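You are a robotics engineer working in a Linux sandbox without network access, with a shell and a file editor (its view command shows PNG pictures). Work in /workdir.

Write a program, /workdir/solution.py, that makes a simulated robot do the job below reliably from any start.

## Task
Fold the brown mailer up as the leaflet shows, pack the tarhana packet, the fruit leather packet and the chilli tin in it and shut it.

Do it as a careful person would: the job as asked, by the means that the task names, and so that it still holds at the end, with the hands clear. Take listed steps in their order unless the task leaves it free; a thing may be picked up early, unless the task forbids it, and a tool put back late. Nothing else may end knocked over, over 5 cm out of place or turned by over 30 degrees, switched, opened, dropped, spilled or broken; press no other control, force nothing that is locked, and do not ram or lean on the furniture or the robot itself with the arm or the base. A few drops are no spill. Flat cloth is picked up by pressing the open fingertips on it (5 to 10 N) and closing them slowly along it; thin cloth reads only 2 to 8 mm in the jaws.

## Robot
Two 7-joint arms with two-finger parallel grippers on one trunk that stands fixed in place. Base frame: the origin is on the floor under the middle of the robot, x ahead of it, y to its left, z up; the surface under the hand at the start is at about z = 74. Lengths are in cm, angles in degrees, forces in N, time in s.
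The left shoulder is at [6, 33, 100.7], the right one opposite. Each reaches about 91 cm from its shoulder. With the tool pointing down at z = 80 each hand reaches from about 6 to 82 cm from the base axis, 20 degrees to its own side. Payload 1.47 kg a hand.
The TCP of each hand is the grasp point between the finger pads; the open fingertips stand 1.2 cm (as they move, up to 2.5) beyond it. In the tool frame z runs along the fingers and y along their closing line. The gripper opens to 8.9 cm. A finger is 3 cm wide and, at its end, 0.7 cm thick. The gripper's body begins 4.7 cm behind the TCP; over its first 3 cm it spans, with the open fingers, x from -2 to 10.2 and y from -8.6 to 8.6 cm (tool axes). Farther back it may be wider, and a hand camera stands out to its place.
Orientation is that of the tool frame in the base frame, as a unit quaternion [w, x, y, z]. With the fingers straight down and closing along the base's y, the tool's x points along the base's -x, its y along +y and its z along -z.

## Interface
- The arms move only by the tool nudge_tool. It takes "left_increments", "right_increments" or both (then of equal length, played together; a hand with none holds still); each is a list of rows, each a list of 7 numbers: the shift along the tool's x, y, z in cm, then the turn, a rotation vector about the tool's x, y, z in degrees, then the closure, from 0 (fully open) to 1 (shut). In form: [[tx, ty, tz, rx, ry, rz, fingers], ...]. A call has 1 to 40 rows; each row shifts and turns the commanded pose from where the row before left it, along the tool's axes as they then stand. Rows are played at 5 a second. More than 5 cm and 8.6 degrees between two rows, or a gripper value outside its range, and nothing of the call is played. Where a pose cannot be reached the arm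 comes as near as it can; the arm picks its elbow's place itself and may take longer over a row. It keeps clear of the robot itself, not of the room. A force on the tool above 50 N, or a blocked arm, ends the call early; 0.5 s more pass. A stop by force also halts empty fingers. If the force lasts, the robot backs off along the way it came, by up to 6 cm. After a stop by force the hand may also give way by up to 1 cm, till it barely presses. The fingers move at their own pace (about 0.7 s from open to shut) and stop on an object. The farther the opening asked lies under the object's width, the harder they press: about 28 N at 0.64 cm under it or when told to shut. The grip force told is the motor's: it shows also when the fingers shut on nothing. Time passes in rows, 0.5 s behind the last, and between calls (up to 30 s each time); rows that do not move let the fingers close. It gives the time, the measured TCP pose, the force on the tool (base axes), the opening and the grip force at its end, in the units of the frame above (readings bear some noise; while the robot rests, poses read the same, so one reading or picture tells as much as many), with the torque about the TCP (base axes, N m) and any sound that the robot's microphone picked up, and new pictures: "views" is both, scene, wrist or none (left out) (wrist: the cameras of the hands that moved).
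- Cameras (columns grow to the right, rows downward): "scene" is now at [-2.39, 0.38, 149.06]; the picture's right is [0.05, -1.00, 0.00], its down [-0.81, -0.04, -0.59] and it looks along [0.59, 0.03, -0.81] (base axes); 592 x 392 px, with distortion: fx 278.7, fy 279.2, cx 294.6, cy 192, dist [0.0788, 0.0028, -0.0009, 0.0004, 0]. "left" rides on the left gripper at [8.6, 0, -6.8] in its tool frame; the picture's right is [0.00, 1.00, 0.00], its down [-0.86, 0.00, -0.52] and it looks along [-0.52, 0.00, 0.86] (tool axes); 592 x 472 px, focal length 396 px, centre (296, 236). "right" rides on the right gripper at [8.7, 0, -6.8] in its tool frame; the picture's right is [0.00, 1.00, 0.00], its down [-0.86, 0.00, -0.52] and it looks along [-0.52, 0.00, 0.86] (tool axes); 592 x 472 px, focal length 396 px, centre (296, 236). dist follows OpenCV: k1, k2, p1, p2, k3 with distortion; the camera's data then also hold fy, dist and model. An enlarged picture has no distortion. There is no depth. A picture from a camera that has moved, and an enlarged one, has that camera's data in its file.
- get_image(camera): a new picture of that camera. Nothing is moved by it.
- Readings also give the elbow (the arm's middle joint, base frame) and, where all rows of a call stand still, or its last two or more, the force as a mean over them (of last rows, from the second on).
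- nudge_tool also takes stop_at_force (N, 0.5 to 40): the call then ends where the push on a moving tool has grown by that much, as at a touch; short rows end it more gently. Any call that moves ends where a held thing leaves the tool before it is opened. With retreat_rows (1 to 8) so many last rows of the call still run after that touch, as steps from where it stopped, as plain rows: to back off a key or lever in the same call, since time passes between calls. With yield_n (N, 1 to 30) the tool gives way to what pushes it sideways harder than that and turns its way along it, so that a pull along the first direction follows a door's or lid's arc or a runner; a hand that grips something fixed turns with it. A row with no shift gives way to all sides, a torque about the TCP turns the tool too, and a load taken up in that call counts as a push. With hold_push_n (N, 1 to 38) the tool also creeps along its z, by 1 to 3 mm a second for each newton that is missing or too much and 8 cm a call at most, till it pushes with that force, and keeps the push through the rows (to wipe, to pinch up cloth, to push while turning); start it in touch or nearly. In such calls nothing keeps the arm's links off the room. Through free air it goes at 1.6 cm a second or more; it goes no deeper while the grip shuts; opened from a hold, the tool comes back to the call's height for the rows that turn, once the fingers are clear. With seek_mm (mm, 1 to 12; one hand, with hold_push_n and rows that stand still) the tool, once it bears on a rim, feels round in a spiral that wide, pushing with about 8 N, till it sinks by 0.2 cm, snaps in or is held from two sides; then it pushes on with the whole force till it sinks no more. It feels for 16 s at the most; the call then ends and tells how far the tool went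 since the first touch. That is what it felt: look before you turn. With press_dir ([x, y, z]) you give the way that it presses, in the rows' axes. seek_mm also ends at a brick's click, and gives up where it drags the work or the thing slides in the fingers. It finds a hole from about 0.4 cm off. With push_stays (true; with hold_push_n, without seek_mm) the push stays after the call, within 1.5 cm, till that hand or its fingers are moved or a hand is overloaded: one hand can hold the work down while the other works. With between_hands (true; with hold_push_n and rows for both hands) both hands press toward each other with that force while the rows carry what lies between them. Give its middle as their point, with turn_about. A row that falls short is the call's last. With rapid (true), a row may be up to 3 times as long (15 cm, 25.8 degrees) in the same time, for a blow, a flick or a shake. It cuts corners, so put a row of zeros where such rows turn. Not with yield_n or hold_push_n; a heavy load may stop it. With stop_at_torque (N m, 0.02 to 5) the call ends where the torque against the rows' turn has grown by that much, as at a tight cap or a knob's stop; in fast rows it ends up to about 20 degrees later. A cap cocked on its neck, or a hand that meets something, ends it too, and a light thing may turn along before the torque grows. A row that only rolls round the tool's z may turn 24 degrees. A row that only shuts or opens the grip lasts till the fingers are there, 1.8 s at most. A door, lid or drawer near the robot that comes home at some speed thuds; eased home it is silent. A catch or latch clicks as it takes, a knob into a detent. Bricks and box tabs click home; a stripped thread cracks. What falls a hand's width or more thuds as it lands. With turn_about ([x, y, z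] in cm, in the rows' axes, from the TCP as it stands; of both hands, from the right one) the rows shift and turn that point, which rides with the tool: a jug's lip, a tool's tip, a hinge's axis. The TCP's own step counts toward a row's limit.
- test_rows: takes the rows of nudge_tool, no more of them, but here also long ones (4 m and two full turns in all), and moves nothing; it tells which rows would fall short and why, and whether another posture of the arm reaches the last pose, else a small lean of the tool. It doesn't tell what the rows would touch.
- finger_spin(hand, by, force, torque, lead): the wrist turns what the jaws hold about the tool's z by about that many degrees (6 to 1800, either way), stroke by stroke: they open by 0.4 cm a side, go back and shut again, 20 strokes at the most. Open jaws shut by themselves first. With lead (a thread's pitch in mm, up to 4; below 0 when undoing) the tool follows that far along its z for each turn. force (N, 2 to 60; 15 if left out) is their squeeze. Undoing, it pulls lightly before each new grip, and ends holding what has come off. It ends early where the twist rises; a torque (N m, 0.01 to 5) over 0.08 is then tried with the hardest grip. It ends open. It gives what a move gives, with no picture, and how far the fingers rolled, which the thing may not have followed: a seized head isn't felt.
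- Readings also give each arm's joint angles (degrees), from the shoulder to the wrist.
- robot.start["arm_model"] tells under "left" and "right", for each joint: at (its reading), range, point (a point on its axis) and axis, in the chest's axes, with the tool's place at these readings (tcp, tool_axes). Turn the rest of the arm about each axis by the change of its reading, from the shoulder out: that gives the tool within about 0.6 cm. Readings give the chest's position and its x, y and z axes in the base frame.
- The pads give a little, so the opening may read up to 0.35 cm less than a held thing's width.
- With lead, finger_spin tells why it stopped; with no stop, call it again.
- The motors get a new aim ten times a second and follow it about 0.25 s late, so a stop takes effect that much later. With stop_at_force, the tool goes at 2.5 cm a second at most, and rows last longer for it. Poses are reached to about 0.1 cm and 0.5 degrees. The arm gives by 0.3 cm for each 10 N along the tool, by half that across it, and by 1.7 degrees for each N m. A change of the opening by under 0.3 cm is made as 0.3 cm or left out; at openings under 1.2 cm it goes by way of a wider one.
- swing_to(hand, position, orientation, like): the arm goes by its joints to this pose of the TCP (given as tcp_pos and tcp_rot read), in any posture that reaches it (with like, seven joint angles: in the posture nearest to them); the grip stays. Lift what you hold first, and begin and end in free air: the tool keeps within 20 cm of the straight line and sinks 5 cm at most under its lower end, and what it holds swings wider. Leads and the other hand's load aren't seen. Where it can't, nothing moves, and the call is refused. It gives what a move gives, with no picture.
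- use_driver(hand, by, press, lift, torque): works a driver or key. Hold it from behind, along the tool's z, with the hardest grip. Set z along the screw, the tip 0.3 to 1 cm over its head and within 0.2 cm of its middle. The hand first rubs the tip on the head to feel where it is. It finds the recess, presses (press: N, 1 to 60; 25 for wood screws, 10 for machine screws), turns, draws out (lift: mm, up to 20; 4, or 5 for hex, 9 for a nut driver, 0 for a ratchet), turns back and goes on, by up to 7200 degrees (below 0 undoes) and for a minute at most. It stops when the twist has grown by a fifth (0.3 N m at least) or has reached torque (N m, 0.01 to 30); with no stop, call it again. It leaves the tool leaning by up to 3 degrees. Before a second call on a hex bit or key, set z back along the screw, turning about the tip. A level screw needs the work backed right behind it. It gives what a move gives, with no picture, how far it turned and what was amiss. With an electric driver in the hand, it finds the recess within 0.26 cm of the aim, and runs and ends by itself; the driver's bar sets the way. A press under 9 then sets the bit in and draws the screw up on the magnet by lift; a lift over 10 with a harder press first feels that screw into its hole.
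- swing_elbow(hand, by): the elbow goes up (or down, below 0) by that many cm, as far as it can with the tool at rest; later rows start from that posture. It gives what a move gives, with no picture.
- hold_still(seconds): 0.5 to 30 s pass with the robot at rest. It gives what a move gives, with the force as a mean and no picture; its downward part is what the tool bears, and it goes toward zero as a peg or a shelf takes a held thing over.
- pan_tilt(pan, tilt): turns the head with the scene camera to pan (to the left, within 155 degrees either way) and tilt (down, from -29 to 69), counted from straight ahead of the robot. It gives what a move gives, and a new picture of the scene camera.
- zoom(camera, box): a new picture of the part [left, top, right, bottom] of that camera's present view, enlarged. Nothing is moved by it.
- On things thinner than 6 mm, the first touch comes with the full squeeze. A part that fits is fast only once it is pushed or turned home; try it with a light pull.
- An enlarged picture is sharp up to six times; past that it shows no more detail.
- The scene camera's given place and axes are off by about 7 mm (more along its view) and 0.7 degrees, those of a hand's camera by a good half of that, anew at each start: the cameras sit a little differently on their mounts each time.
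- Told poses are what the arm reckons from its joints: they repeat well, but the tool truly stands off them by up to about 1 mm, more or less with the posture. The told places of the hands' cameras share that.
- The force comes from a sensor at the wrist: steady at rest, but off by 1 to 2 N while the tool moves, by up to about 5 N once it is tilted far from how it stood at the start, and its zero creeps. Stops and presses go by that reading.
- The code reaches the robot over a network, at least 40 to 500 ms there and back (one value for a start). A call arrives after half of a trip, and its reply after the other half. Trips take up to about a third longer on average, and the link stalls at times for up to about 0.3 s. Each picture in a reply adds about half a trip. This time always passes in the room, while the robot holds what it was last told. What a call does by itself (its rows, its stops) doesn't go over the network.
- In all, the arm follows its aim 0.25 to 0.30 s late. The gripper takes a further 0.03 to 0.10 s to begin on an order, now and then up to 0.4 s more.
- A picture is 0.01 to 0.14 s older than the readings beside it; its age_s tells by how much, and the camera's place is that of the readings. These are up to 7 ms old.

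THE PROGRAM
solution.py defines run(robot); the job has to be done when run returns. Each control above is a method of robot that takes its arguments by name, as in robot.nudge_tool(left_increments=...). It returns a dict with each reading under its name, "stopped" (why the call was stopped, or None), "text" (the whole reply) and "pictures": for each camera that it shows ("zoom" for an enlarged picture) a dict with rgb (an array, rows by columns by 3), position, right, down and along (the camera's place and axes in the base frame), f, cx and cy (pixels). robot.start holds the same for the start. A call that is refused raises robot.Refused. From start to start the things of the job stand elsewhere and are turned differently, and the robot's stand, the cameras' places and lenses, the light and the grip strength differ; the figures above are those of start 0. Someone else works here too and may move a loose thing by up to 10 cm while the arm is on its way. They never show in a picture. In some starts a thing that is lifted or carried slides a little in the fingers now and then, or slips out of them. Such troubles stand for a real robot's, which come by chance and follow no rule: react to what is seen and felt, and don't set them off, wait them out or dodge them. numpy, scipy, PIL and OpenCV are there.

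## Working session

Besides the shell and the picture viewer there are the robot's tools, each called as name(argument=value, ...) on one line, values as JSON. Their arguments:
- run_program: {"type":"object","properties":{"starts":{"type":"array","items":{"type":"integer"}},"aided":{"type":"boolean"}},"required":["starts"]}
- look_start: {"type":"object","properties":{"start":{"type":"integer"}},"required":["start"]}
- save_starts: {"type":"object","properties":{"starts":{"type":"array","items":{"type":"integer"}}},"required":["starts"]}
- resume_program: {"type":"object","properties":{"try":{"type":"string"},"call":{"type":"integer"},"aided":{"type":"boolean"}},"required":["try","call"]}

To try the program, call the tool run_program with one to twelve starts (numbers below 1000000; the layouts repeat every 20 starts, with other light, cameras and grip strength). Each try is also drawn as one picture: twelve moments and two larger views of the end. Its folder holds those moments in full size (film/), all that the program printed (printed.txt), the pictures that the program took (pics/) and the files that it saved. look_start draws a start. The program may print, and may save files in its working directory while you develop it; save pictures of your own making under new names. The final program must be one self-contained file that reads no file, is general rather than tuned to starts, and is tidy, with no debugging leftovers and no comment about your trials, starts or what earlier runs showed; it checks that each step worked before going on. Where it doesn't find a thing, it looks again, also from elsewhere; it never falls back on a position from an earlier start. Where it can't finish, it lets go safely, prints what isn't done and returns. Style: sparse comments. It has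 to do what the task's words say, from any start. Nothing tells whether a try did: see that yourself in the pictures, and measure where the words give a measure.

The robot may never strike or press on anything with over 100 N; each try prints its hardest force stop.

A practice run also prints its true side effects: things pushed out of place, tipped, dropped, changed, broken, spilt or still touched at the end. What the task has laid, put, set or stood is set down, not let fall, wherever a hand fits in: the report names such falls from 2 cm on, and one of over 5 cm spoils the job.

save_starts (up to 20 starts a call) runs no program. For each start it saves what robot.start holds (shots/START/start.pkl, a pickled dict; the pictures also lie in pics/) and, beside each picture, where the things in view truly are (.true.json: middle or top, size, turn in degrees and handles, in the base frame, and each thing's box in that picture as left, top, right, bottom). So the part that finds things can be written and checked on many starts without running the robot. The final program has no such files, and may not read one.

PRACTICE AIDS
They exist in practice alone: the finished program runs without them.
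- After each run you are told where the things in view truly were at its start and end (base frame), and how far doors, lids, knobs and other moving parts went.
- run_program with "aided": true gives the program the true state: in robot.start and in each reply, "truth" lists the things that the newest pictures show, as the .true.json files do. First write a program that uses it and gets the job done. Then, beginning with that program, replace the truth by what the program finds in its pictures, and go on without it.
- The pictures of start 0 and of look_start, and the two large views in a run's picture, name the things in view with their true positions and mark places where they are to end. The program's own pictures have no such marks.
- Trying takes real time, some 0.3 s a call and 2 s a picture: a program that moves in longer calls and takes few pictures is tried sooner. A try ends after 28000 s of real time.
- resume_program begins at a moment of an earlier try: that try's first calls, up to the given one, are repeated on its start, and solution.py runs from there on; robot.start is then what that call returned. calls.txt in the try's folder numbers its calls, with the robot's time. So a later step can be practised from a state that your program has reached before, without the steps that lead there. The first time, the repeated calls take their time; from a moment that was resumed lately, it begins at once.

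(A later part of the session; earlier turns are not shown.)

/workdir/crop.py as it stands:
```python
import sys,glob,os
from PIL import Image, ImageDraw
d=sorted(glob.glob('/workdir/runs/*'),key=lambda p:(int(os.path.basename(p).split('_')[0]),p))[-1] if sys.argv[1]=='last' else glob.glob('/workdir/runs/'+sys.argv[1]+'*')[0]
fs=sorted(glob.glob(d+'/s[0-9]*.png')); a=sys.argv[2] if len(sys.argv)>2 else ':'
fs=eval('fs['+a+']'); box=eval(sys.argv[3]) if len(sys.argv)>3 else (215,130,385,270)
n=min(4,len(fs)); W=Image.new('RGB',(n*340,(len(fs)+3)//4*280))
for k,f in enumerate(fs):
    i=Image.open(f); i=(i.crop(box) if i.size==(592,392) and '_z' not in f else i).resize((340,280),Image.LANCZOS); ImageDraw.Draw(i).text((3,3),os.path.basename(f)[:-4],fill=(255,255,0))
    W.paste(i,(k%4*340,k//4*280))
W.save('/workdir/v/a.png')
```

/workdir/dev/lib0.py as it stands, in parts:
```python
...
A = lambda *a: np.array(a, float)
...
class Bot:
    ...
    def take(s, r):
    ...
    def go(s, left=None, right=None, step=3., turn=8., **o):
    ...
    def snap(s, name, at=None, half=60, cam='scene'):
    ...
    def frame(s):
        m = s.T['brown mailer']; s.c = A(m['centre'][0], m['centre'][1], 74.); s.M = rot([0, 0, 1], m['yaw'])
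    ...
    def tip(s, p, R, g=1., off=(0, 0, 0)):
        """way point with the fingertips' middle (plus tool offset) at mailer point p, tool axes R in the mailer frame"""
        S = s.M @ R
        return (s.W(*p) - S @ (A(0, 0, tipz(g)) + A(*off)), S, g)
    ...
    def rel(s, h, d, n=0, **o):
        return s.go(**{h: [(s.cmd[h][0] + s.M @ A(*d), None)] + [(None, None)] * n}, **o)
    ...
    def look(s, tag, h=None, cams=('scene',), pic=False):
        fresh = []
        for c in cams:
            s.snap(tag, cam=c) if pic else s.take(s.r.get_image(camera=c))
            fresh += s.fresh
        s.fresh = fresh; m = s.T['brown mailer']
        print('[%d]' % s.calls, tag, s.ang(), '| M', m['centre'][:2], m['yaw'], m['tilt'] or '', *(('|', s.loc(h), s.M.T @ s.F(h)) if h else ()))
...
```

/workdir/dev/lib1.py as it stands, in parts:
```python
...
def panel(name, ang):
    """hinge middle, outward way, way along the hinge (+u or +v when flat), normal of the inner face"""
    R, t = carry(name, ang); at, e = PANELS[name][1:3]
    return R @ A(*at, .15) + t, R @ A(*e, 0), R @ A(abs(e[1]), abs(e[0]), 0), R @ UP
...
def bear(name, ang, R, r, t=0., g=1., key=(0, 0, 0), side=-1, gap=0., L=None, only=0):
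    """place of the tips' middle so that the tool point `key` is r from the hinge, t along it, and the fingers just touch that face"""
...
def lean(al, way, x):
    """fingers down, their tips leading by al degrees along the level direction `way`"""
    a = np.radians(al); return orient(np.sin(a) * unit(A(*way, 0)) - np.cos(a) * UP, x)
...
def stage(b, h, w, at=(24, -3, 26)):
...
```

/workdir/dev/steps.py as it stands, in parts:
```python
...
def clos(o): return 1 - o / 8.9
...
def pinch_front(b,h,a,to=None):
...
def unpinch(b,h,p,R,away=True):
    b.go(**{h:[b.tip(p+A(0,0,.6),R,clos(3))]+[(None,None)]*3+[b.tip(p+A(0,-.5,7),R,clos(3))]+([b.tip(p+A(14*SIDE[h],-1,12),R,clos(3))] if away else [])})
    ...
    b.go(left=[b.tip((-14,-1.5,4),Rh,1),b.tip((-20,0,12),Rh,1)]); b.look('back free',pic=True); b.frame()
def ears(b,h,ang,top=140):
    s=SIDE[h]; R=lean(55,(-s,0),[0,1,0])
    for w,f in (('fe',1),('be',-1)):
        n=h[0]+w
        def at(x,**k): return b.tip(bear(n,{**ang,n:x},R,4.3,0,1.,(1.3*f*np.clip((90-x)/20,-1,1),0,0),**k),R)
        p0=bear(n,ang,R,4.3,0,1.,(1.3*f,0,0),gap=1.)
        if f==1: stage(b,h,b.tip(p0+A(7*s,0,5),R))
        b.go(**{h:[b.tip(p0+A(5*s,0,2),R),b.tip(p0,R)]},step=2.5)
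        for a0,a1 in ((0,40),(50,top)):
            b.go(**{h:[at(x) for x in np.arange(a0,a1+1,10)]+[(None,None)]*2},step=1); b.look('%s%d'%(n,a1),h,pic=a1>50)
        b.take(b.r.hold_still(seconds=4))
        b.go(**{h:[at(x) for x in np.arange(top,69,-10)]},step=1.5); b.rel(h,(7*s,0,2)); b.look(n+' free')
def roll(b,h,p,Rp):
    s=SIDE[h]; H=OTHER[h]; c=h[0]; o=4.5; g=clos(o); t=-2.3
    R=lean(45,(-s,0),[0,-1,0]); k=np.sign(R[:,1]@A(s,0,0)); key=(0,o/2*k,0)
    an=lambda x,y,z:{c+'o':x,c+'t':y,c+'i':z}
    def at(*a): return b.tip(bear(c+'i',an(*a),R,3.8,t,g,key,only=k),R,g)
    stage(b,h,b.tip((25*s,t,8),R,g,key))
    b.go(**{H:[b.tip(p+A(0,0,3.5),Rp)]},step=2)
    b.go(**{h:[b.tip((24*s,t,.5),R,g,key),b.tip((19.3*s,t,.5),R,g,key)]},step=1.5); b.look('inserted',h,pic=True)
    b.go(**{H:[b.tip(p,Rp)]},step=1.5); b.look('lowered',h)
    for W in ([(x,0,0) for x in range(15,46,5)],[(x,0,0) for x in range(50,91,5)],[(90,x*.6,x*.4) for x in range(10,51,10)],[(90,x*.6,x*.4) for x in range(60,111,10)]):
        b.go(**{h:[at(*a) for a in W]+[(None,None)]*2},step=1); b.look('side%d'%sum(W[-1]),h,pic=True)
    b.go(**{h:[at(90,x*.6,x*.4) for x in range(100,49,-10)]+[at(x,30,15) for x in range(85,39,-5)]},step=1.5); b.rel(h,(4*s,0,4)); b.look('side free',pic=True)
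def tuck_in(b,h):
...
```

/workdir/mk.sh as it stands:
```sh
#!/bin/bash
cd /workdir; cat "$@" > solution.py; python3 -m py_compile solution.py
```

resume_program(try="027_start17", call=44, aided=true)

```text
start 17: the program ran to its end; ended at 186 s after 40 calls; force stops 0; side effects: none; picture: runs/028_start17/film.png
truly, at the start (base frame, cm): brown mailer middle [48.2, -0.2, 74.1], turned -83.0 degrees; tarhana packet middle [72.9, 29.4, 75.4], turned 54.0 degrees; brown mailer inside top [48.6, -0.2, 74.3], turned -83.0 degrees; fruit leather packet middle [57.0, 27.2, 75.0], turned -46.0 degrees; chilli tin middle [43.9, -41.4, 75.5], turned -164.0 degrees; brown mailer right front ear middle [41.0, -12.9, 74.1], turned to -0.0 degrees (shut 90.0, open 0.0); brown mailer right inner wall middle [50.5, -18.3, 74.1], turned to 0.0 degrees (shut 90.0, open 0.0); brown mailer right wall top middle [50.1, -15.3, 74.1], turned to 0.0 degrees (shut 90.0, open 0.0); brown mailer right outer wall middle [49.7, -12.2, 74.1], turned to 0.0 degrees (shut 90.0, open 0.0); brown mailer left inner wall middle [45.9, 17.9, 74.1], turned to 0.0 degrees (shut 90.0, open 0.0); brown mailer left wall top middle [46.3, 14.9, 74.1], turned to 0.0 degrees (shut 90.0, open 0.0); brown mailer left outer wall middle [46.7, 11.8, 74.1], turned to 0.0 degrees (shut 90.0, open 0.0); brown mailer left front ear middle [38.0, 10.3, 74.1], turned to -0.0 degrees (shut 90.0, open 0.0); brown mailer front wall middle [39.4, -1.3, 74.1], turned to 0.0 degrees (shut 90.0, open 0.0); brown mailer left back ear middle [55.5, 12.5, 74.1], turned to 0.0 degrees (shut 90.0, open 0.0); brown mailer right back ear middle [58.4, -10.7, 74.1], turned to 0.0 degrees (shut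 90.0, open 0.0)
truly, at the end (base frame, cm): brown mailer middle [44.5, -0.2, 74.2], turned -89.0 degrees; tarhana packet middle [72.9, 29.4, 75.4], turned 54.0 degrees; brown mailer inside top [44.9, -0.2, 74.3], turned -89.0 degrees; fruit leather packet middle [57.0, 27.2, 75.0], turned -46.0 degrees; chilli tin middle [43.9, -41.4, 75.5], turned -164.0 degrees; brown mailer left lid wing middle [49.1, 10.1, 85.7], turned to 0.1 degrees (shut 90.0, open 0.0); brown mailer left inner wall middle [44.1, 18.0, 74.2], turned to 0.1 degrees (shut 90.0, open 0.0); brown mailer left wall top middle [44.2, 15.0, 74.2], turned to 0.7 degrees (shut 90.0, open 0.0); brown mailer left front ear middle [37.4, 11.3, 76.7], turned to -1.2 degrees (shut 90.0, open 0.0); brown mailer left outer wall middle [44.2, 11.9, 74.2], turned to -0.0 degrees (shut 90.0, open 0.0); brown mailer left back ear middle [51.7, 11.1, 76.9], turned to -35.0 degrees (shut 90.0, open 0.0); brown mailer lid middle [49.3, -0.1, 85.6], turned to 1.6 degrees (shut 90.0, open 0.0); brown mailer right lid wing middle [49.4, -10.3, 85.7], turned to 0.6 degrees (shut 90.0, open 0.0); brown mailer tuck flap middle [48.2, -0.2, 93.9], turned to 0.8 degrees (shut 90.0, open 0.0); brown mailer back wall middle [50.3, -0.1, 76.9], turned to 95.9 degrees (shut 90.0, open 0.0); brown mailer front wall middle [37.7, -0.4, 76.8], turned to 77.1 degrees (shut 90.0, open 0.0)
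truly, parts that move: brown mailer right front ear turns from 90 (shut) to 0 (open) degrees: -0 at the start, -1.2 to -0 on the way, -1.2 at the end; brown mailer right inner wall turns from 90 (shut) to 0 (open) degrees: 0 at the start, 0 to 0 on the way, -0 at the end; brown mailer right wall top turns from 90 (shut) to 0 (open) degrees: 0 at the start, 0 to 0 on the way, -0 at the end; brown mailer right outer wall turns from 90 (shut) to 0 (open) degrees: 0 at the start, 0 to 0.9 on the way, 0.7 at the end; brown mailer left inner wall turns from 90 (shut) to 0 (open) degrees: 0 at the start, 0 to 0.1 on the way, 0.1 at the end; brown mailer left wall top turns from 90 (shut) to 0 (open) degrees: 0 at the start, 0 to 0.7 on the way, 0.7 at the end; brown mailer left outer wall turns from 90 (shut) to 0 (open) degrees: 0 at the start, -0.1 to 1.8 on the way, -0 at the end; brown mailer left front ear turns from 90 (shut) to 0 (open) degrees: -0 at the start, -1.2 to -0 on the way, -1.2 at the end
[1] start F=80 | M [44.1, -0.3] -90.0 
[9] behind F=80 B=41 | M [44.1, -0.3] -90.0  | [ 1.31 25.79 12.06] [ 0.8  0.2 -0.4]
[11] 125 F=80 B=120 lid=8 | M [44.1, -0.3] -90.0  | [ 1.28 -4.03 16.88] [0.8 0.7 1.1]
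[14] direct F=80 B=138 lbe=-4 rbe=-4 | M [44.5, -0.3] -89.0  | [1.29 4.42 3.66] [1.  4.  5.8]
[18] top148 F=80 B=145 lbe=-20 rbe=-20 | M [44.5, -0.3] -89.0  | [1.32 4.02 3.17] [1.4 3.8 6.6]
[21] free F=80 B=85 lbe=-8 rbe=-20? | M [44.5, -0.3] -89.0 
[26] top156 F=80 B=150 lbe=-37 rbe=-37 | M [44.6, -0.3] -89.0  | [1.32 3.8  2.77] [ 2.7  4.2 10.1]
[29] free F=80 B=89 lbe=-17 rbe=-37? | M [44.5, -0.3] -89.0 
[34] top164 F=77 B=159 lid=-3 lbe=-68 rbe=-68 | M [44.6, -0.3] -89.0  | [1.36 3.4  2.09] [2.5 2.9 9. ]
[37] free F=77 B=96 lbe=-35 rbe=-68? | M [44.5, -0.3] -89.0 
[40] back free F=77 B=96 lbe=-35 rbe=-68? | M [44.5, -0.2] -89.0
```

```bash
cd /workdir && sed -n 60,68p runs/028_start17/calls.txt; sed -n '/def run/,$p' runs/024_start17/solution.py; sed -n '/def run/,$p' runs/026_start17/solution.py
```

```text
60 131.4 s hold_still
61 131.4 s get_image
62 131.5 s get_image
63 137.4 s nudge_tool
64 137.4 s get_image
65 137.5 s get_image
66 142.8 s nudge_tool
67 145.3 s nudge_tool
68 151.8 s hold_still
def run(robot):
    b = Bot(robot); b.look('start'); b.frame()
    ang={'F':85,'B':76}
    p,R=pinch_front(b,'right',80,85); ears(b,'left',ang); unpinch(b,'right',p,R); b.look('left ears',pic=True); b.frame()
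    p,R=pinch_front(b,'left',80,85); ears(b,'right',ang); b.look('right ears',pic=True)
    roll(b,'right',p,R)
def run(robot):
    b = Bot(robot); b.look('start'); b.frame()
    tuck_in(b,'right')
```

```bash
cd /workdir && cat > dev/e9.py <<'E'
def run(robot):
    b = Bot(robot); b.look('start'); b.frame()
    R=lean(0,(0,1),[0,1,0]); Rh=lean(35,(1,0),[-1,0,0])
    b.go(right=[b.tip((8,15,23),R,1),b.tip((22,8,23),R,1)])
    b.go(left=[b.tip((-14,-1.5,4),Rh,1),b.tip((-20,0,12),Rh,1)]); b.look('back free',pic=True); b.frame()
    ang={'F':87,'B':85}
    p,R=pinch_front(b,'right',80,87); ears(b,'left',ang); unpinch(b,'right',p,R); b.look('left ears',pic=True); b.frame()
    p,R=pinch_front(b,'left',80,87); ears(b,'right',ang); b.look('right ears',pic=True)
    roll(b,'right',p,R)
    tuck_in(b,'right')
E
./mk.sh dev/lib0.py dev/lib1.py dev/steps.py dev/e9.py
```

```text
(no output)
```

resume_program(try="028_start17", call=65, aided=true)

```text
start 17: the program ran to its end; ended at 308 s after 96 calls; force stops 0; side effects: pc box front is still touched; picture: runs/029_start17/film.png
truly, at the start (base frame, cm): brown mailer middle [48.2, -0.2, 74.1], turned -83.0 degrees; tarhana packet middle [72.9, 29.4, 75.4], turned 54.0 degrees; brown mailer inside top [48.6, -0.2, 74.3], turned -83.0 degrees; fruit leather packet middle [57.0, 27.2, 75.0], turned -46.0 degrees; chilli tin middle [43.9, -41.4, 75.5], turned -164.0 degrees; brown mailer right front ear middle [41.0, -12.9, 74.1], turned to -0.0 degrees (shut 90.0, open 0.0); brown mailer right inner wall middle [50.5, -18.3, 74.1], turned to 0.0 degrees (shut 90.0, open 0.0); brown mailer right wall top middle [50.1, -15.3, 74.1], turned to 0.0 degrees (shut 90.0, open 0.0); brown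 mailer right outer wall middle [49.7, -12.2, 74.1], turned to 0.0 degrees (shut 90.0, open 0.0); brown mailer left inner wall middle [45.9, 17.9, 74.1], turned to 0.0 degrees (shut 90.0, open 0.0); brown mailer left wall top middle [46.3, 14.9, 74.1], turned to 0.0 degrees (shut 90.0, open 0.0); brown mailer left outer wall middle [46.7, 11.8, 74.1], turned to 0.0 degrees (shut 90.0, open 0.0); brown mailer left front ear middle [38.0, 10.3, 74.1], turned to -0.0 degrees (shut 90.0, open 0.0); brown mailer front wall middle [39.4, -1.3, 74.1], turned to 0.0 degrees (shut 90.0, open 0.0); brown mailer left back ear middle [55.5, 12.5, 74.1], turned to 0.0 degrees (shut 90.0, open 0.0); brown mailer right back ear middle [58.4, -10.7, 74.1], turned to 0.0 degrees (shut 90.0, open 0.0)
truly, at the end (base frame, cm): brown mailer middle [44.8, -0.2, 74.2], turned -89.0 degrees; tarhana packet middle [72.9, 29.4, 75.4], turned 54.0 degrees; brown mailer inside top [45.2, -0.2, 74.3], turned -89.0 degrees; fruit leather packet middle [57.0, 27.2, 75.0], turned -46.0 degrees; chilli tin middle [43.9, -41.4, 75.5], turned -164.0 degrees; brown mailer front wall middle [38.5, -0.3, 76.9], turned to 86.7 degrees (shut 90.0, open 0.0); brown mailer left front ear middle [41.0, 9.2, 76.9], turned to 79.2 degrees (shut 90.0, open 0.0); brown mailer left outer wall middle [44.6, 11.9, 74.2], turned to 0.4 degrees (shut 90.0, open 0.0); brown mailer left back ear middle [48.5, 9.4, 77.1], turned to 77.6 degrees (shut 90.0, open 0.0); brown mailer right lid wing middle [52.5, -10.4, 85.7], turned to 1.3 degrees (shut 90.0, open 0.0); brown mailer right inner wall middle [44.9, -10.7, 80.4], turned to 62.9 degrees (shut 90.0, open 0.0); brown mailer right wall top middle [44.9, -13.1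, 78.8], turned to 37.3 degrees (shut 90.0, open 0.0); brown mailer left wall top middle [44.6, 14.9, 74.2], turned to 0.6 degrees (shut 90.0, open 0.0); brown mailer back wall middle [51.3, -0.2, 76.9], turned to 82.2 degrees (shut 90.0, open 0.0); brown mailer right front ear middle [41.3, -9.5, 76.9], turned to 84.3 degrees (shut 90.0, open 0.0); brown mailer left inner wall middle [44.5, 18.0, 74.3], turned to 0.1 degrees (shut 90.0, open 0.0)
truly, parts that move: brown mailer right front ear turns from 90 (shut) to 0 (open) degrees: -0 at the start, -1.2 to 140.2 on the way, 84.3 at the end; brown mailer right inner wall turns from 90 (shut) to 0 (open) degrees: 0 at the start, 0 to 116.9 on the way, 62.9 at the end; brown mailer right wall top turns from 90 (shut) to 0 (open) degrees: 0 at the start, 0 to 69.7 on the way, 37.3 at the end; brown mailer right outer wall turns from 90 (shut) to 0 (open) degrees: 0 at the start, 0 to 90.5 on the way, 90.3 at the end; brown mailer left inner wall turns from 90 (shut) to 0 (open) degrees: 0 at the start, 0 to 0.1 on the way, 0.1 at the end; brown mailer left wall top turns from 90 (shut) to 0 (open) degrees: 0 at the start, 0 to 0.6 on the way, 0.6 at the end; brown mailer left outer wall turns from 90 (shut) to 0 (open) degrees: 0 at the start, -0.1 to 0.9 on the way, 0.4 at the end; brown mailer left front ear turns from 90 (shut) to 0 (open) degrees: -0 at the start, -1.2 to 143.8 on the way, 79.2 at the end
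[45.1, -0.2] -89.0  | [12.69 -5.03  3.14] [ 0.78 -0.91  0.9 ]
[47] rfe140 F=86 B=78 lfe=79 rfe=140 lbe=78 rbe=-8 | M [44.9, -0.3] -89.0  | [ 6.06 -1.79  3.15] [0.92 0.88 0.7 ]
[51] rfe free F=87 B=78 lfe=79 rfe=81 lbe=78 rbe=-8 | M [44.9, -0.3] -89.0 
[54] rbe40 F=88 B=78? lfe=79 rfe=81 lbe=78 rbe=37 | M [44.8, -0.3] -90.0 1 | [12.68  5.41  3.17] [0.71 0.79 0.6 ]
[56] rbe140 F=87 B=82 lfe=79 rfe=81 lbe=78 rbe=138 | M [44.9, -0.2] -89.0  | [6.   2.15 3.25] [ 1.09 -0.52  0.8 ]
[60] rbe free F=87 B=77? lfe=79 rfe=81 lbe=78 rbe=78 | M [44.8, -0.2] -89.0 
[61] right ears F=87 B=77? lfe=79 rfe=81 lbe=78 rbe=78 | M [44.8, -0.2] -89.0 
[67] inserted F=72 B=77 lfe=79 rfe=81 lbe=78 rbe=78 | M [44.5, -0.3] -89.0 15 | [17.7  -2.45  2.11] [ 1.4  -0.12  0.8 ]
[69] lowered F=87 B=77 lfe=79 rfe=81 lbe=78 rbe=78 ro=8 rt=4 ri=3 | M [44.8, -0.4] -89.0  | [17.66 -2.48  2.12] [ 1.   -0.02  0.3 ]
[71] side45 F=87 B=77? lfe=79 rfe=82 lbe=78 rbe=78 ro=39 rt=8 ri=7 | M [44.9, -0.4] -89.0  | [14.88 -2.42  8.75] [ 1.4  -0.02 -0.3 ]
[73] side90 F=87 B=77? lfe=79 rfe=89 lbe=78 rbe=88 ro=85 rt=7 ri=6 | M [44.9, -0.3] -89.0  | [ 7.86 -2.47 11.78] [1.6  0.27 0.5 ]
[75] side140 F=87 B=77? lfe=79 rfe=90 lbe=78 rbe=93 ro=90 rt=34 ri=13 | M [44.8, -0.3] -89.0  | [ 4.6  -2.48 10.56] [1.61 0.57 3.2 ]
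[77] side200 F=87 B=79 lfe=79 rfe=90 lbe=78 rbe=100 ro=90 rt=67 ri=25 | M [44.8, -0.2] -89.0  | [ 3.14 -2.39  7.77] [3.41 0.34 5.4 ]
[80] side free F=87 B=79 lfe=79 rfe=84 lbe=78 rbe=78? ro=49 rt=34 ri=9 | M [44.8, -0.3] -89.0 
stage right [  12.67  -11.75    0.    142.74   15.72   45.69 -169.41] [12.1, -11.7, 0.6, 142.6, 15.8, 46.0, -169.6] [ 0.01 -0.02 -0.01]
[86] over F=87 B=78 lfe=79 rfe=89 lbe=78 rbe=91 ro=86 rt=70 ri=24 | M [44.8, -0.3] -89.0  | [ 7.96 -1.25  5.39] [-0.39  0.51  2.4 ]
[21.1, 7.1, 9.7, 139.4, 18.2, 27.1, -156.6]
[88] in120 F=87 B=80 lfe=79 rfe=90 lbe=78 rbe=96 ro=90 rt=62 ri=55 | M [44.8, -0.2] -89.0  | [ 7.45 -0.91  4.05] [ 1.1  -0.22  2.7 ]
    4.37 0.5
[90] in150 F=87 B=80 lfe=79 rfe=90 lbe=78 rbe=92 ro=90 rt=59 ri=87 | M [44.7, -0.2] -89.0  | [ 8.   -0.66  2.76] [0.8  0.19 2.5 ]
    3.05 1.5
[92] in178 F=87 B=82 lfe=79 rfe=90 lbe=78 rbe=90 ro=90 rt=60 ri=111 | M [44.7, -0.2] -89.0  | [ 8.77 -0.64  2.27] [ 0.87 -1.62 10.1 ]
    1.43 5.6
[94] squeezed F=87 B=83 lfe=79 rfe=90 lbe=78 rbe=90 ro=90 rt=63 ri=117 | M [44.7, -0.2] -89.0  | [ 9.   -0.62  2.16] [3.2  0.14 9.8 ]
    0.92 18.4
[96] done F=87 B=82 lfe=79 rfe=84 lbe=78 rbe=90? ro=90? rt=37 ri=63 | M [44.8, -0.2] -89.0
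```

```bash
cd /workdir && head -24 runs/029_start17/printed.txt; python crop.py last ':' '(215,130,385,270)'
```

```text
[1] start F=80 B=85 lbe=-8 rbe=-8? | M [44.5, -0.3] -89.0 
[4] back free F=80 B=84 lbe=-8 rbe=-8? | M [44.5, -0.2] -89.0 
[16] lfe40 F=86 B=83 lfe=34 lbe=-8 rbe=-8 | M [44.9, -0.2] -89.0  | [-12.66  -5.28   2.98] [ 0.08 -1.    0.  ]
[18] lfe140 F=86 B=83 lfe=144 lbe=-8 rbe=-8? | M [44.8, -0.2] -89.0  | [-5.99 -1.97  3.01] [-0.59  0.71  0.1 ]
[22] lfe free F=86 B=83 lfe=83 lbe=-8 rbe=-8 | M [44.8, -0.2] -89.0 
[25] lbe40 F=87 B=89 lfe=83 lbe=38 rbe=-8? | M [44.7, -0.2] -88.0  | [-12.68   5.3    3.04] [-0.38  1.31 -0.3 ]
[27] lbe140 F=87 B=82 lfe=83 lbe=136 rbe=-8? | M [44.8, -0.3] -89.0  | [-5.93  2.    3.07] [-0.5  -0.09  0.3 ]
[31] lbe free F=87 B=79 lfe=79 lbe=78 rbe=-8? | M [44.7, -0.2] -89.0 
[33] left ears F=87? B=79? lfe=79 lbe=78 rbe=-8? | M [44.7, -0.2] -89.0 
[45] rfe40 F=86 B=78 lfe=79 rfe=37 lbe=78 rbe=-8 | M [45.1, -0.2] -89.0  | [12.69 -5.03  3.14] [ 0.78 -0.91  0.9 ]
[47] rfe140 F=86 B=78 lfe=79 rfe=140 lbe=78 rbe=-8 | M [44.9, -0.3] -89.0  | [ 6.06 -1.79  3.15] [0.92 0.88 0.7 ]
[51] rfe free F=87 B=78 lfe=79 rfe=81 lbe=78 rbe=-8 | M [44.9, -0.3] -89.0 
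[54] rbe40 F=88 B=78? lfe=79 rfe=81 lbe=78 rbe=37 | M [44.8, -0.3] -90.0 1 | [12.68  5.41  3.17] [0.71 0.79 0.6 ]
[56] rbe140 F=87 B=82 lfe=79 rfe=81 lbe=78 rbe=138 | M [44.9, -0.2] -89.0  | [6.   2.15 3.25] [ 1.09 -0.52  0.8 ]
[60] rbe free F=87 B=77? lfe=79 rfe=81 lbe=78 rbe=78 | M [44.8, -0.2] -89.0 
[61] right ears F=87 B=77? lfe=79 rfe=81 lbe=78 rbe=78 | M [44.8, -0.2] -89.0 
[67] inserted F=72 B=77 lfe=79 rfe=81 lbe=78 rbe=78 | M [44.5, -0.3] -89.0 15 | [17.7  -2.45  2.11] [ 1.4  -0.12  0.8 ]
[69] lowered F=87 B=77 lfe=79 rfe=81 lbe=78 rbe=78 ro=8 rt=4 ri=3 | M [44.8, -0.4] -89.0  | [17.66 -2.48  2.12] [ 1.   -0.02  0.3 ]
[71] side45 F=87 B=77? lfe=79 rfe=82 lbe=78 rbe=78 ro=39 rt=8 ri=7 | M [44.9, -0.4] -89.0  | [14.88 -2.42  8.75] [ 1.4  -0.02 -0.3 ]
[73] side90 F=87 B=77? lfe=79 rfe=89 lbe=78 rbe=88 ro=85 rt=7 ri=6 | M [44.9, -0.3] -89.0  | [ 7.86 -2.47 11.78] [1.6  0.27 0.5 ]
[75] side140 F=87 B=77? lfe=79 rfe=90 lbe=78 rbe=93 ro=90 rt=34 ri=13 | M [44.8, -0.3] -89.0  | [ 4.6  -2.48 10.56] [1.61 0.57 3.2 ]
[77] side200 F=87 B=79 lfe=79 rfe=90 lbe=78 rbe=100 ro=90 rt=67 ri=25 | M [44.8, -0.2] -89.0  | [ 3.14 -2.39  7.77] [3.41 0.34 5.4 ]
[80] side free F=87 B=79 lfe=79 rfe=84 lbe=78 rbe=78? ro=49 rt=34 ri=9 | M [44.8, -0.3] -89.0 
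stage right [  12.67  -11.75    0.    142.74   15.72   45.69 -169.41] [12.1, -11.7, 0.6, 142.6, 15.8, 46.0, -169.6] [ 0.01 -0.02 -0.01]
```

View /workdir/v/a.png

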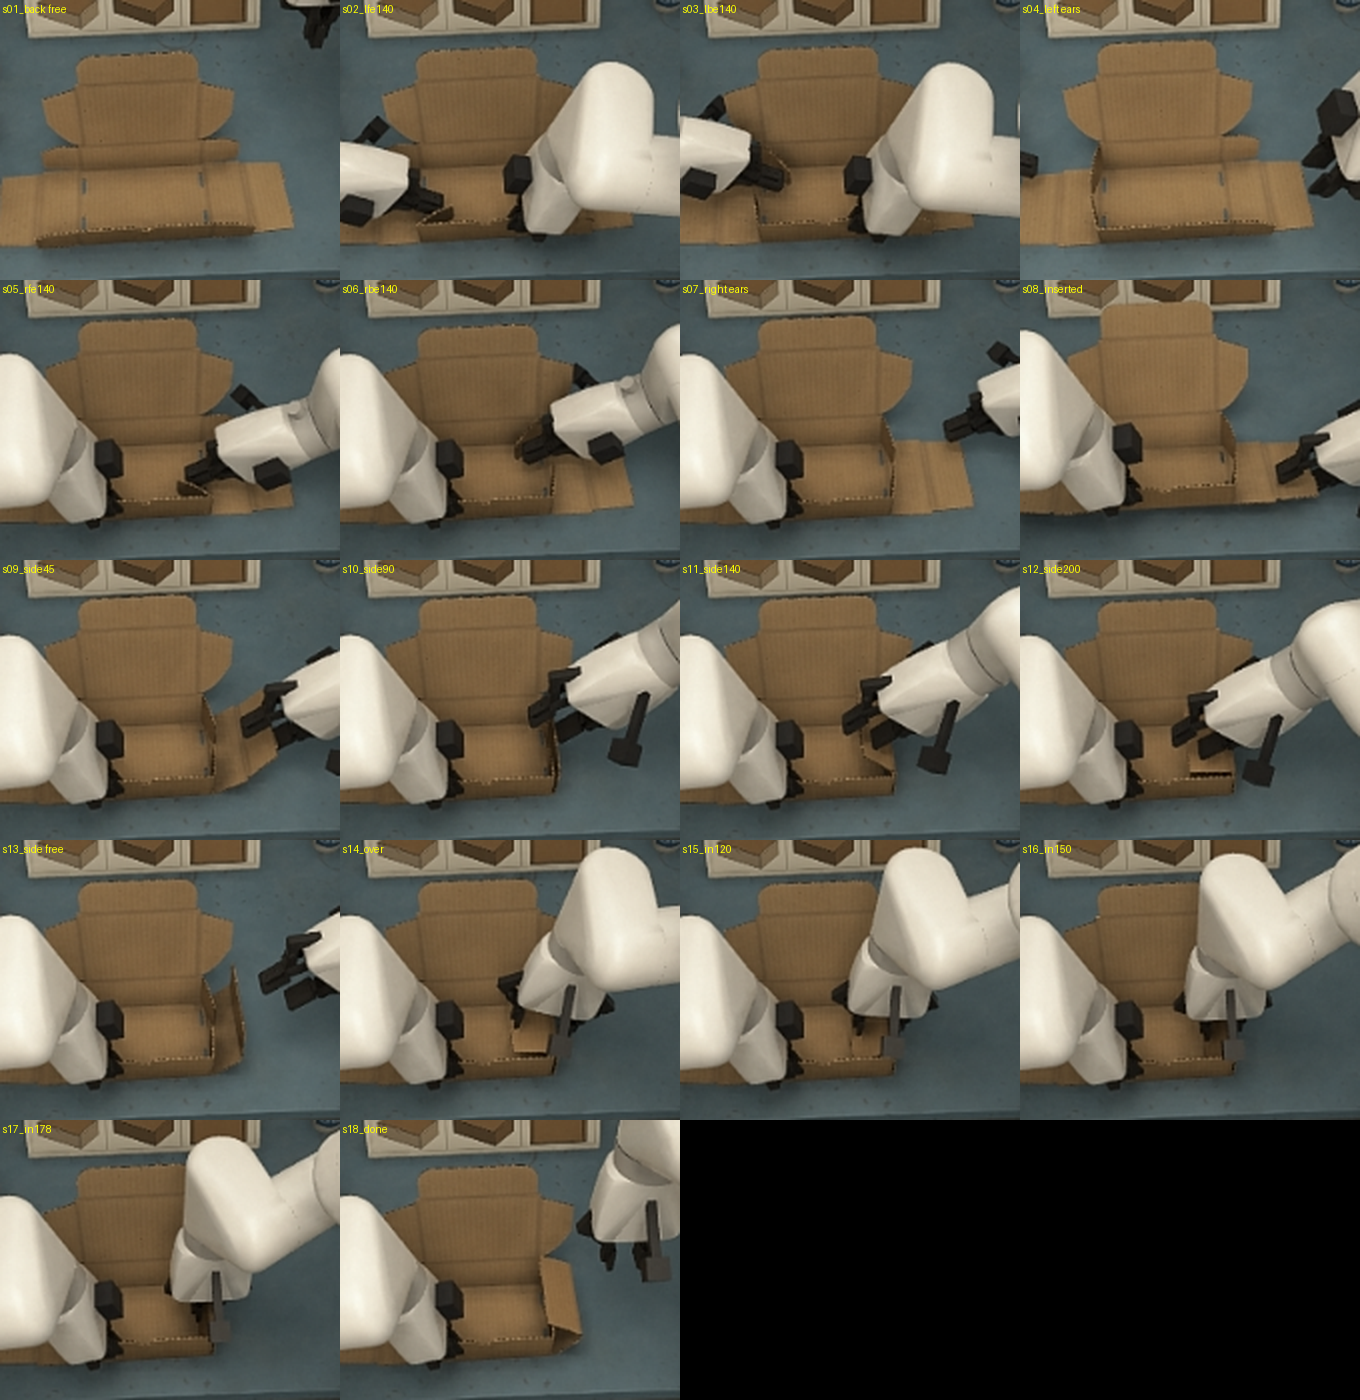

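```bash
cd /workdir && cat > dev/e9.py <<'E'
def run(robot):
    b = Bot(robot); b.look('start'); b.frame()
    h='right'; b.grip[h]=clos(.3)
    for i in range(4):
        r=b.rel(h,(0,0,-.5),2,step=.25); b.look('down',h,('scene','left')); print('   ',b.last[h+'_opening'],b.last[h+'_gripper_force'])
    print(r['text'][:900])
    b.snap('a',cam='left')
    b.go(right=[(None,None,clos(3))]+[(None,None)]*3); b.rel(h,(0,0,8)); b.look('free',pic=True)
E
./mk.sh dev/lib0.py dev/lib1.py dev/steps.py dev/e9.py
```

```text
(no output)
```

resume_program(try="029_start17", call=159, aided=true)

```text
start 17: the program ran to its end; ended at 315 s after 17 calls; force stops 0; side effects: pc box front is still touched; picture: runs/030_start17/film.png
truly, at the start (base frame, cm): brown mailer middle [48.2, -0.2, 74.1], turned -83.0 degrees; tarhana packet middle [72.9, 29.4, 75.4], turned 54.0 degrees; brown mailer inside top [48.6, -0.2, 74.3], turned -83.0 degrees; fruit leather packet middle [57.0, 27.2, 75.0], turned -46.0 degrees; chilli tin middle [43.9, -41.4, 75.5], turned -164.0 degrees; brown mailer right front ear middle [41.0, -12.9, 74.1], turned to -0.0 degrees (shut 90.0, open 0.0); brown mailer right inner wall middle [50.5, -18.3, 74.1], turned to 0.0 degrees (shut 90.0, open 0.0); brown mailer right wall top middle [50.1, -15.3, 74.1], turned to 0.0 degrees (shut 90.0, open 0.0); brown mailer right outer wall middle [49.7, -12.2, 74.1], turned to 0.0 degrees (shut 90.0, open 0.0); brown mailer left inner wall middle [45.9, 17.9, 74.1], turned to 0.0 degrees (shut 90.0, open 0.0); brown mailer left wall top middle [46.3, 14.9, 74.1], turned to 0.0 degrees (shut 90.0, open 0.0); brown mailer left outer wall middle [46.7, 11.8, 74.1], turned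 to 0.0 degrees (shut 90.0, open 0.0); brown mailer left front ear middle [38.0, 10.3, 74.1], turned to -0.0 degrees (shut 90.0, open 0.0); brown mailer front wall middle [39.4, -1.3, 74.1], turned to 0.0 degrees (shut 90.0, open 0.0); brown mailer left back ear middle [55.5, 12.5, 74.1], turned to 0.0 degrees (shut 90.0, open 0.0); brown mailer right back ear middle [58.4, -10.7, 74.1], turned to 0.0 degrees (shut 90.0, open 0.0)
truly, at the end (base frame, cm): brown mailer middle [44.8, -0.2, 74.2], turned -89.0 degrees; tarhana packet middle [72.9, 29.4, 75.4], turned 54.0 degrees; brown mailer inside top [45.2, -0.2, 74.3], turned -89.0 degrees; fruit leather packet middle [57.0, 27.2, 75.0], turned -46.0 degrees; chilli tin middle [43.9, -41.4, 75.5], turned -164.0 degrees; brown mailer right inner wall middle [44.9, -10.5, 80.2], turned to 67.4 degrees (shut 90.0, open 0.0); brown mailer front wall middle [38.5, -0.3, 76.9], turned to 86.7 degrees (shut 90.0, open 0.0); brown mailer left front ear middle [41.0, 9.2, 76.9], turned to 79.2 degrees (shut 90.0, open 0.0); brown mailer right wall top middle [44.9, -13.0, 78.8], turned to 37.4 degrees (shut 90.0, open 0.0); brown mailer right front ear middle [41.3, -9.5, 76.9], turned to 84.4 degrees (shut 90.0, open 0.0); brown mailer right outer wall middle [44.9, -11.3, 76.3], turned to 51.3 degrees (shut 90.0, open 0.0); brown mailer right back ear middle [48.7, -9.6, 77.1], turned to 81.1 degrees (shut 90.0, open 0.0); brown mailer right lid wing middle [52.5, -10.3, 85.7], turned to 1.3 degrees (shut 90.0, open 0.0); brown mailer left outer wall middle [44.6, 11.9, 74.2], turned to 0.4 degrees (shut 90.0, open 0.0); brown mailer lid middle [52.3, -0.1, 85.6], turned to 0.6 degrees (shut 90.0, open 0.0); brown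 mailer left wall top middle [44.6, 15.0, 74.2], turned to 0.6 degrees (shut 90.0, open 0.0)
truly, parts that move: brown mailer right front ear turns from 90 (shut) to 0 (open) degrees: -0 at the start, -1.2 to 140.2 on the way, 84.4 at the end; brown mailer right inner wall turns from 90 (shut) to 0 (open) degrees: 0 at the start, 0 to 116.9 on the way, 67.4 at the end; brown mailer right wall top turns from 90 (shut) to 0 (open) degrees: 0 at the start, 0 to 69.7 on the way, 37.4 at the end; brown mailer right outer wall turns from 90 (shut) to 0 (open) degrees: 0 at the start, 0 to 90.5 on the way, 51.3 at the end; brown mailer left inner wall turns from 90 (shut) to 0 (open) degrees: 0 at the start, 0 to 0.1 on the way, 0.1 at the end; brown mailer left wall top turns from 90 (shut) to 0 (open) degrees: 0 at the start, 0 to 0.6 on the way, 0.6 at the end; brown mailer left outer wall turns from 90 (shut) to 0 (open) degrees: 0 at the start, -0.1 to 0.5 on the way, 0.4 at the end; brown mailer left front ear turns from 90 (shut) to 0 (open) degrees: -0 at the start, -1.2 to 143.8 on the way, 79.2 at the end
[1] start F=87 B=83 lfe=79 lbe=78 rbe=90 ro=90 rt=63 ri=117 | M [44.7, -0.2] -89.0 
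[4] down F=87 B=83 lfe=79 rfe=90 lbe=78 rbe=90 ro=90 rt=63 ri=117 | M [44.8, -0.2] -89.0  | [ 8.99 -0.63  2.15] [ 5.22 -4.39 21.2 ]
    0.92 18.7
[7] down F=87 B=83 lfe=79 rfe=90 lbe=78 rbe=90 ro=90 rt=64 ri=116 | M [44.8, -0.1] -89.0  | [ 8.98 -0.56  2.01] [ 7.27 -7.33 28.  ]
    0.92 18.4
[10] down F=87 B=83 lfe=79 rfe=90 lbe=78 rbe=90 ro=90 rt=66 ri=114 | M [44.8, -0.1] -89.0  | [ 8.97 -0.4   1.39] [ 6.53 -3.81 24.  ]
    0.92 15.4
[13] down F=87 B=83 lfe=79 rfe=90 lbe=78 rbe=90 ro=90 rt=67 ri=113 | M [44.8, -0.1] -89.0  | [ 8.97 -0.34  0.88] [ 6.95 -2.72 24.2 ]
    0.92 15.9
clock: 311.0
left_tcp_pos: [38.2, 4.84, 79.54]
left_tcp_rot: [0.131, 0.695, 0.701, -0.091]
left_ft_force: [0.8, 2.9, -0.1]
left_mean force: [0.73, 2.78, -0.03]
left_torque: [0.01, 0.02, 0.08]
left_opening: 0.31
left_gripper_force: 25.5
left_joint angles: [17.2, 6.3, 23.4, 147.3, 36.3, 15.4, 96.5]
left_elbow: [13.0, 28.58, 129.28]
right_tcp_pos: [44.49, -9.16, 77.33]
right_tcp_rot: [0.005, -0.007, 1.0, -0.002]
right_ft_force: [-2.6, -7.0, 24.2]
right_mean force: [-3.15, -7.31, 25.35]
right_torque: [-0.05, 0.11, 0.08]
right_opening: 0.92
right_gripper_force: 15.9
right_joint angles: [26.1, 16.4, 5.6, 132.7, -4.0, 30.6, -145.9]
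right_elbow: [17.71, -26.7, 127.31]
right joints allow a turn about the tool's z of: [360.0, -70.0]
chest position: [-0.04, 0.0, 100.7]
chest axes: [[1.0, 0.0, 0.0004], [0.0, 1.0, 0.0], [-0.0004, 0.0, 1.0]]
head pan, tilt: [-3.0, 51.1]
[17] free F=87 B=83? lfe=79 rfe=84 lbe=78 rbe=81 ro=51 rt=37 ri=67 | M [44.8, -0.2] -89.0
```

```bash
cd /workdir && python - <<'E'
s=open('dev/steps.py').read()
s=s.replace("p0=bear(n,ang,R,4.3,0,1.,(1.3*f,0,0),gap=1.)","e0=ang.get(n,0); p0=bear(n,ang,R,4.3,0,1.,(1.3*f,0,0),gap=1.)")
s=s.replace("for a0,a1 in ((0,40),(50,top)):","for a0,a1 in ((e0,40),(50,top)):")
open('dev/steps.py','w').write(s)
E
cat > dev/e9.py <<'E'
def run(robot):
    b = Bot(robot); b.look('start'); b.frame()
    ang={'F':89,'B':90,'lbe':-40,'rbe':-40}
    p,R=pinch_front(b,'right',78,89); ears(b,'left',ang); unpinch(b,'right',p,R); b.look('left ears',pic=True); b.frame()
    p,R=pinch_front(b,'left',80,89); ears(b,'right',ang); b.look('right ears',pic=True)
    roll(b,'right',p,R)
    tuck_in(b,'right')
E
./mk.sh dev/lib0.py dev/lib1.py dev/steps.py dev/e9.py
```

```text
(no output)
```

resume_program(try="028_start17", call=84, aided=true)

```text
start 17: the program ran to its end; ended at 355 s after 93 calls; force stops 0; side effects: pc box front is still touched; picture: runs/031_start17/film.png
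truly, at the start (base frame, cm): brown mailer middle [48.2, -0.2, 74.1], turned -83.0 degrees; tarhana packet middle [72.9, 29.4, 75.4], turned 54.0 degrees; brown mailer inside top [48.6, -0.2, 74.3], turned -83.0 degrees; fruit leather packet middle [57.0, 27.2, 75.0], turned -46.0 degrees; chilli tin middle [43.9, -41.4, 75.5], turned -164.0 degrees; brown mailer right front ear middle [41.0, -12.9, 74.1], turned to -0.0 degrees (shut 90.0, open 0.0); brown mailer right inner wall middle [50.5, -18.3, 74.1], turned to 0.0 degrees (shut 90.0, open 0.0); brown mailer right wall top middle [50.1, -15.3, 74.1], turned to 0.0 degrees (shut 90.0, open 0.0); brown mailer right outer wall middle [49.7, -12.2, 74.1], turned to 0.0 degrees (shut 90.0, open 0.0); brown mailer left inner wall middle [45.9, 17.9, 74.1], turned to 0.0 degrees (shut 90.0, open 0.0); brown mailer left wall top middle [46.3, 14.9, 74.1], turned to 0.0 degrees (shut 90.0, open 0.0); brown mailer left outer wall middle [46.7, 11.8, 74.1], turned to 0.0 degrees (shut 90.0, open 0.0); brown mailer left front ear middle [38.0, 10.3, 74.1], turned to -0.0 degrees (shut 90.0, open 0.0); brown mailer front wall middle [39.4, -1.3, 74.1], turned to 0.0 degrees (shut 90.0, open 0.0); brown mailer left back ear middle [55.5, 12.5, 74.1], turned to 0.0 degrees (shut 90.0, open 0.0); brown mailer right back ear middle [58.4, -10.7, 74.1], turned to 0.0 degrees (shut 90.0, open 0.0)
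truly, at the end (base frame, cm): brown mailer middle [44.6, -0.2, 74.2], turned -89.0 degrees; tarhana packet middle [72.9, 29.4, 75.4], turned 54.0 degrees; brown mailer inside top [45.0, -0.2, 74.3], turned -89.0 degrees; fruit leather packet middle [57.0, 27.2, 75.0], turned -46.0 degrees; chilli tin middle [43.9, -41.4, 75.5], turned -164.0 degrees; brown mailer front wall middle [38.4, -0.3, 76.9], turned to 88.9 degrees (shut 90.0, open 0.0); brown mailer left front ear middle [40.8, 9.6, 76.8], turned to 72.2 degrees (shut 90.0, open 0.0); brown mailer left outer wall middle [44.4, 11.9, 74.2], turned to 0.8 degrees (shut 90.0, open 0.0); brown mailer right inner wall middle [44.9, -13.0, 80.9], turned to 1.2 degrees (shut 90.0, open 0.0); brown mailer left back ear middle [48.0, 9.4, 76.9], turned to 78.1 degrees (shut 90.0, open 0.0); brown mailer right lid wing middle [51.4, -10.2, 85.8], turned to 0.6 degrees (shut 90.0, open 0.0); brown mailer left wall top middle [44.3, 15.0, 74.2], turned to 0.6 degrees (shut 90.0, open 0.0); brown mailer right wall top middle [44.9, -13.7, 77.9], turned to 64.5 degrees (shut 90.0, open 0.0); brown mailer back wall middle [50.9, 0.0, 76.9], turned to 87.8 degrees (shut 90.0, open 0.0); brown mailer right front ear middle [41.3, -9.5, 76.8], turned to 84.3 degrees (shut 90.0, open 0.0); brown mailer lid middle [51.2, 0.0, 85.6], turned to 0.6 degrees (shut 90.0, open 0.0)
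truly, parts that move: brown mailer right front ear turns from 90 (shut) to 0 (open) degrees: -0 at the start, -1.2 to 142.7 on the way, 84.3 at the end; brown mailer right inner wall turns from 90 (shut) to 0 (open) degrees: 0 at the start, 0 to 12.7 on the way, 1.2 at the end; brown mailer right wall top turns from 90 (shut) to 0 (open) degrees: 0 at the start, 0 to 110.7 on the way, 64.5 at the end; brown mailer right outer wall turns from 90 (shut) to 0 (open) degrees: 0 at the start, 0 to 78.8 on the way, 35.1 at the end; brown mailer left inner wall turns from 90 (shut) to 0 (open) degrees: 0 at the start, 0 to 0.1 on the way, 0.1 at the end; brown mailer left wall top turns from 90 (shut) to 0 (open) degrees: 0 at the start, 0 to 0.7 on the way, 0.6 at the end; brown mailer left outer wall turns from 90 (shut) to 0 (open) degrees: 0 at the start, -0.1 to 1 on the way, 0.8 at the end; brown mailer left front ear turns from 90 (shut) to 0 (open) degrees: -0 at the start, -1.2 to 140 on the way, 72.2 at the end
M [44.7, -0.2] -88.0  | [12.67 -5.03  3.  ] [ 1.38 -0.92  0.6 ]
[44] rfe140 F=89 B=85 lfe=72 rfe=143 lbe=78 rbe=-35 | M [44.7, -0.2] -89.0  | [ 6.09 -1.77  3.  ] [0.72 0.89 1.3 ]
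[48] rfe free F=89 B=85 lfe=72 rfe=83 lbe=78 rbe=-35 | M [44.7, -0.2] -89.0 
[51] rbe40 F=89 B=85? lfe=72 rfe=83 lbe=78 rbe=41 | M [44.6, -0.2] -89.0  | [12.68  5.05  2.85] [0.92 0.98 0.6 ]
[53] rbe140 F=89 B=91 lfe=72 rfe=83 lbe=78 rbe=137 | M [44.7, -0.2] -88.0  | [6.03 1.66 2.92] [ 1.4  -0.12  0.8 ]
[57] rbe free F=89 B=89? lfe=72 rfe=68 lbe=78 rbe=79 | M [44.7, -0.2] -89.0 
[58] right ears F=89 B=89? lfe=72 rfe=68 lbe=78 rbe=79 | M [44.7, -0.2] -89.0 
[64] inserted F=72 B=88 lfe=72 rfe=68 lbe=78 rbe=79 | M [44.4, -0.2] -89.0 17 | [17.76 -2.38  2.08] [0.51 0.29 0.7 ]
[66] lowered F=89 B=88 lfe=72 rfe=68 lbe=78 rbe=79 ro=7 rt=3 ri=3 | M [44.6, -0.2] -89.0  | [17.79 -2.36  2.09] [0.7  0.19 0.2 ]
[68] side45 F=87 B=88? lfe=72 rfe=70 lbe=78 rbe=79 ro=17 rt=42 ri=13 | M [44.8, -0.3] -89.0 1 | [15.02 -2.34  8.66] [ 1.7   0.07 -0.9 ]
[70] side90 F=88 B=88? lfe=72 rfe=86 lbe=78 rbe=83 ro=55 rt=56 ri=9 | M [44.8, -0.1] -88.0 1 | [ 7.97 -2.25 11.76] [ 1.69 -0.53  1.2 ]
[72] side140 F=88 B=88? lfe=72 rfe=88? lbe=78 rbe=86 ro=70 rt=68 ri=11 | M [44.8, -0.1] -89.0  | [ 4.69 -2.26 10.48] [ 1.   -0.12  2.2 ]
[74] side200 F=89 B=85 lfe=72 rfe=88? lbe=78 rbe=96 ro=79 rt=92 ri=11 | M [44.7, -0.1] -89.0  | [ 3.13 -2.25  7.59] [ 0.59 -0.51  3.4 ]
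[77] side free F=89 B=85 lfe=72 rfe=84 lbe=78 rbe=80? ro=39 rt=48 | M [44.6, -0.2] -89.0 
stage right [  11.62  -11.33    0.    144.23   16.3    44.08 -171.22] [12.6, -11.3, -1.1, 144.3, 16.0, 44.0, -171.2] [-0.01 -0.06 -0.05]
[83] over F=89 B=84 lfe=72 rfe=85? lbe=78 rbe=90 ro=43 rt=107 ri=8 | M [44.6, -0.1] -89.0  | [ 8.16 -1.34  5.52] [ 3.47 -1.76  5.8 ]
[22.3, 6.7, 8.5, 139.5, 17.7, 27.9, -155.9]
[85] in120 F=88 B=85 lfe=72 rfe=121 lbe=78 rbe=117 ro=59 rt=103 ri=7 | M [44.8, 0.1] -88.0  | [ 7.59 -0.93  4.14] [3.82 0.93 5.  ]
    4.59 2.4
[87] in150 F=88 B=85 lfe=72 rfe=86? lbe=78 rbe=92 ro=50 rt=104 ri=9 | M [44.8, 0.0] -88.0  | [ 7.9  -0.64  2.79] [0.  0.2 6.9]
    3.47 4.7
[89] in178 F=89 B=89 lfe=72 rfe=86? lbe=78 rbe=84 ro=35 rt=111 ri=9 | M [44.7, -0.1] -88.0  | [ 8.93 -0.75  1.86] [ 0.3  -0.01  3.3 ]
    3.0 13.1
[91] squeezed F=89 B=89 lfe=72 rfe=86? lbe=78 rbe=84 ro=35 rt=111 ri=9 | M [44.7, -0.1] -88.0  | [ 8.93 -0.75  1.9 ] [ 0.68 -1.41  6.2 ]
    3.0 12.7
[93] done F=89 B=88 lfe=72 rfe=84 lbe=78 rbe=84? ro=35? rt=64 | M [44.6, -0.2] -89.0
```

```bash
cd /workdir && python - <<'E'
s=open('dev/steps.py').read()
a=s.index('def ears'); z=s.index('def roll')
s=s[:a]+'''def ears(b,h,ang,top=152):
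    s=SIDE[h]; R=lean(55,(-s,0),[0,1,0])
    for w,f in (('fe',1),('be',-1)):
        n=h[0]+w; e0=ang.get(n,0)
        def at(x,**k): return b.tip(bear(n,{**ang,n:x},R,np.interp(x,[60,100,125,150],[4.3,3.2,3.2,4]),-.8*f*-1,1.,(1.3*f*np.clip((90-x)/20,-1,1),0,0),**k),R)
        p0=bear(n,ang,R,4.3,.8*f,1.,(1.3*f,0,0),gap=1.)
        if f==1: stage(b,h,b.tip(p0+A(7*s,0,5),R))
        b.go(**{h:[b.tip(p0+A(5*s,0,2),R),b.tip(p0,R)]},step=2.5)
        b.go(**{h:[at(x) for x in np.r_[np.arange(e0,top,10),top]]+[(None,None)]*2},step=1); b.look('%s%d'%(n,top),h)
        b.take(b.r.hold_still(seconds=4))
        b.go(**{h:[at(x) for x in np.arange(top,69,-10)]},step=1.5); b.rel(h,(7*s,0,2)); b.look(n+' free')
'''+s[z:]
open('dev/steps.py','w').write(s)
E
python - <<'E'
exec(open('/workdir/dev/lib0.py').read()); exec(open('/workdir/dev/lib1.py').read())
for n in ('rfe','rbe'): print(panel(n,{'F':90,'B':90,n:90}))
E
```

```text
(array([ 9.  , -6.15,  2.95]), array([0., 1., 0.]), array([ 0.,  0., -1.]), array([-1.,  0.,  0.]))
(array([9.  , 6.15, 2.95]), array([ 0., -1.,  0.]), array([0., 0., 1.]), array([-1., -0.,  0.]))
```

```bash
cd /workdir && sed -i 's/-.8\*f\*-1/.8*f/' dev/steps.py && ./mk.sh dev/lib0.py dev/lib1.py dev/steps.py dev/e9.py
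```

```text
(no output)
```

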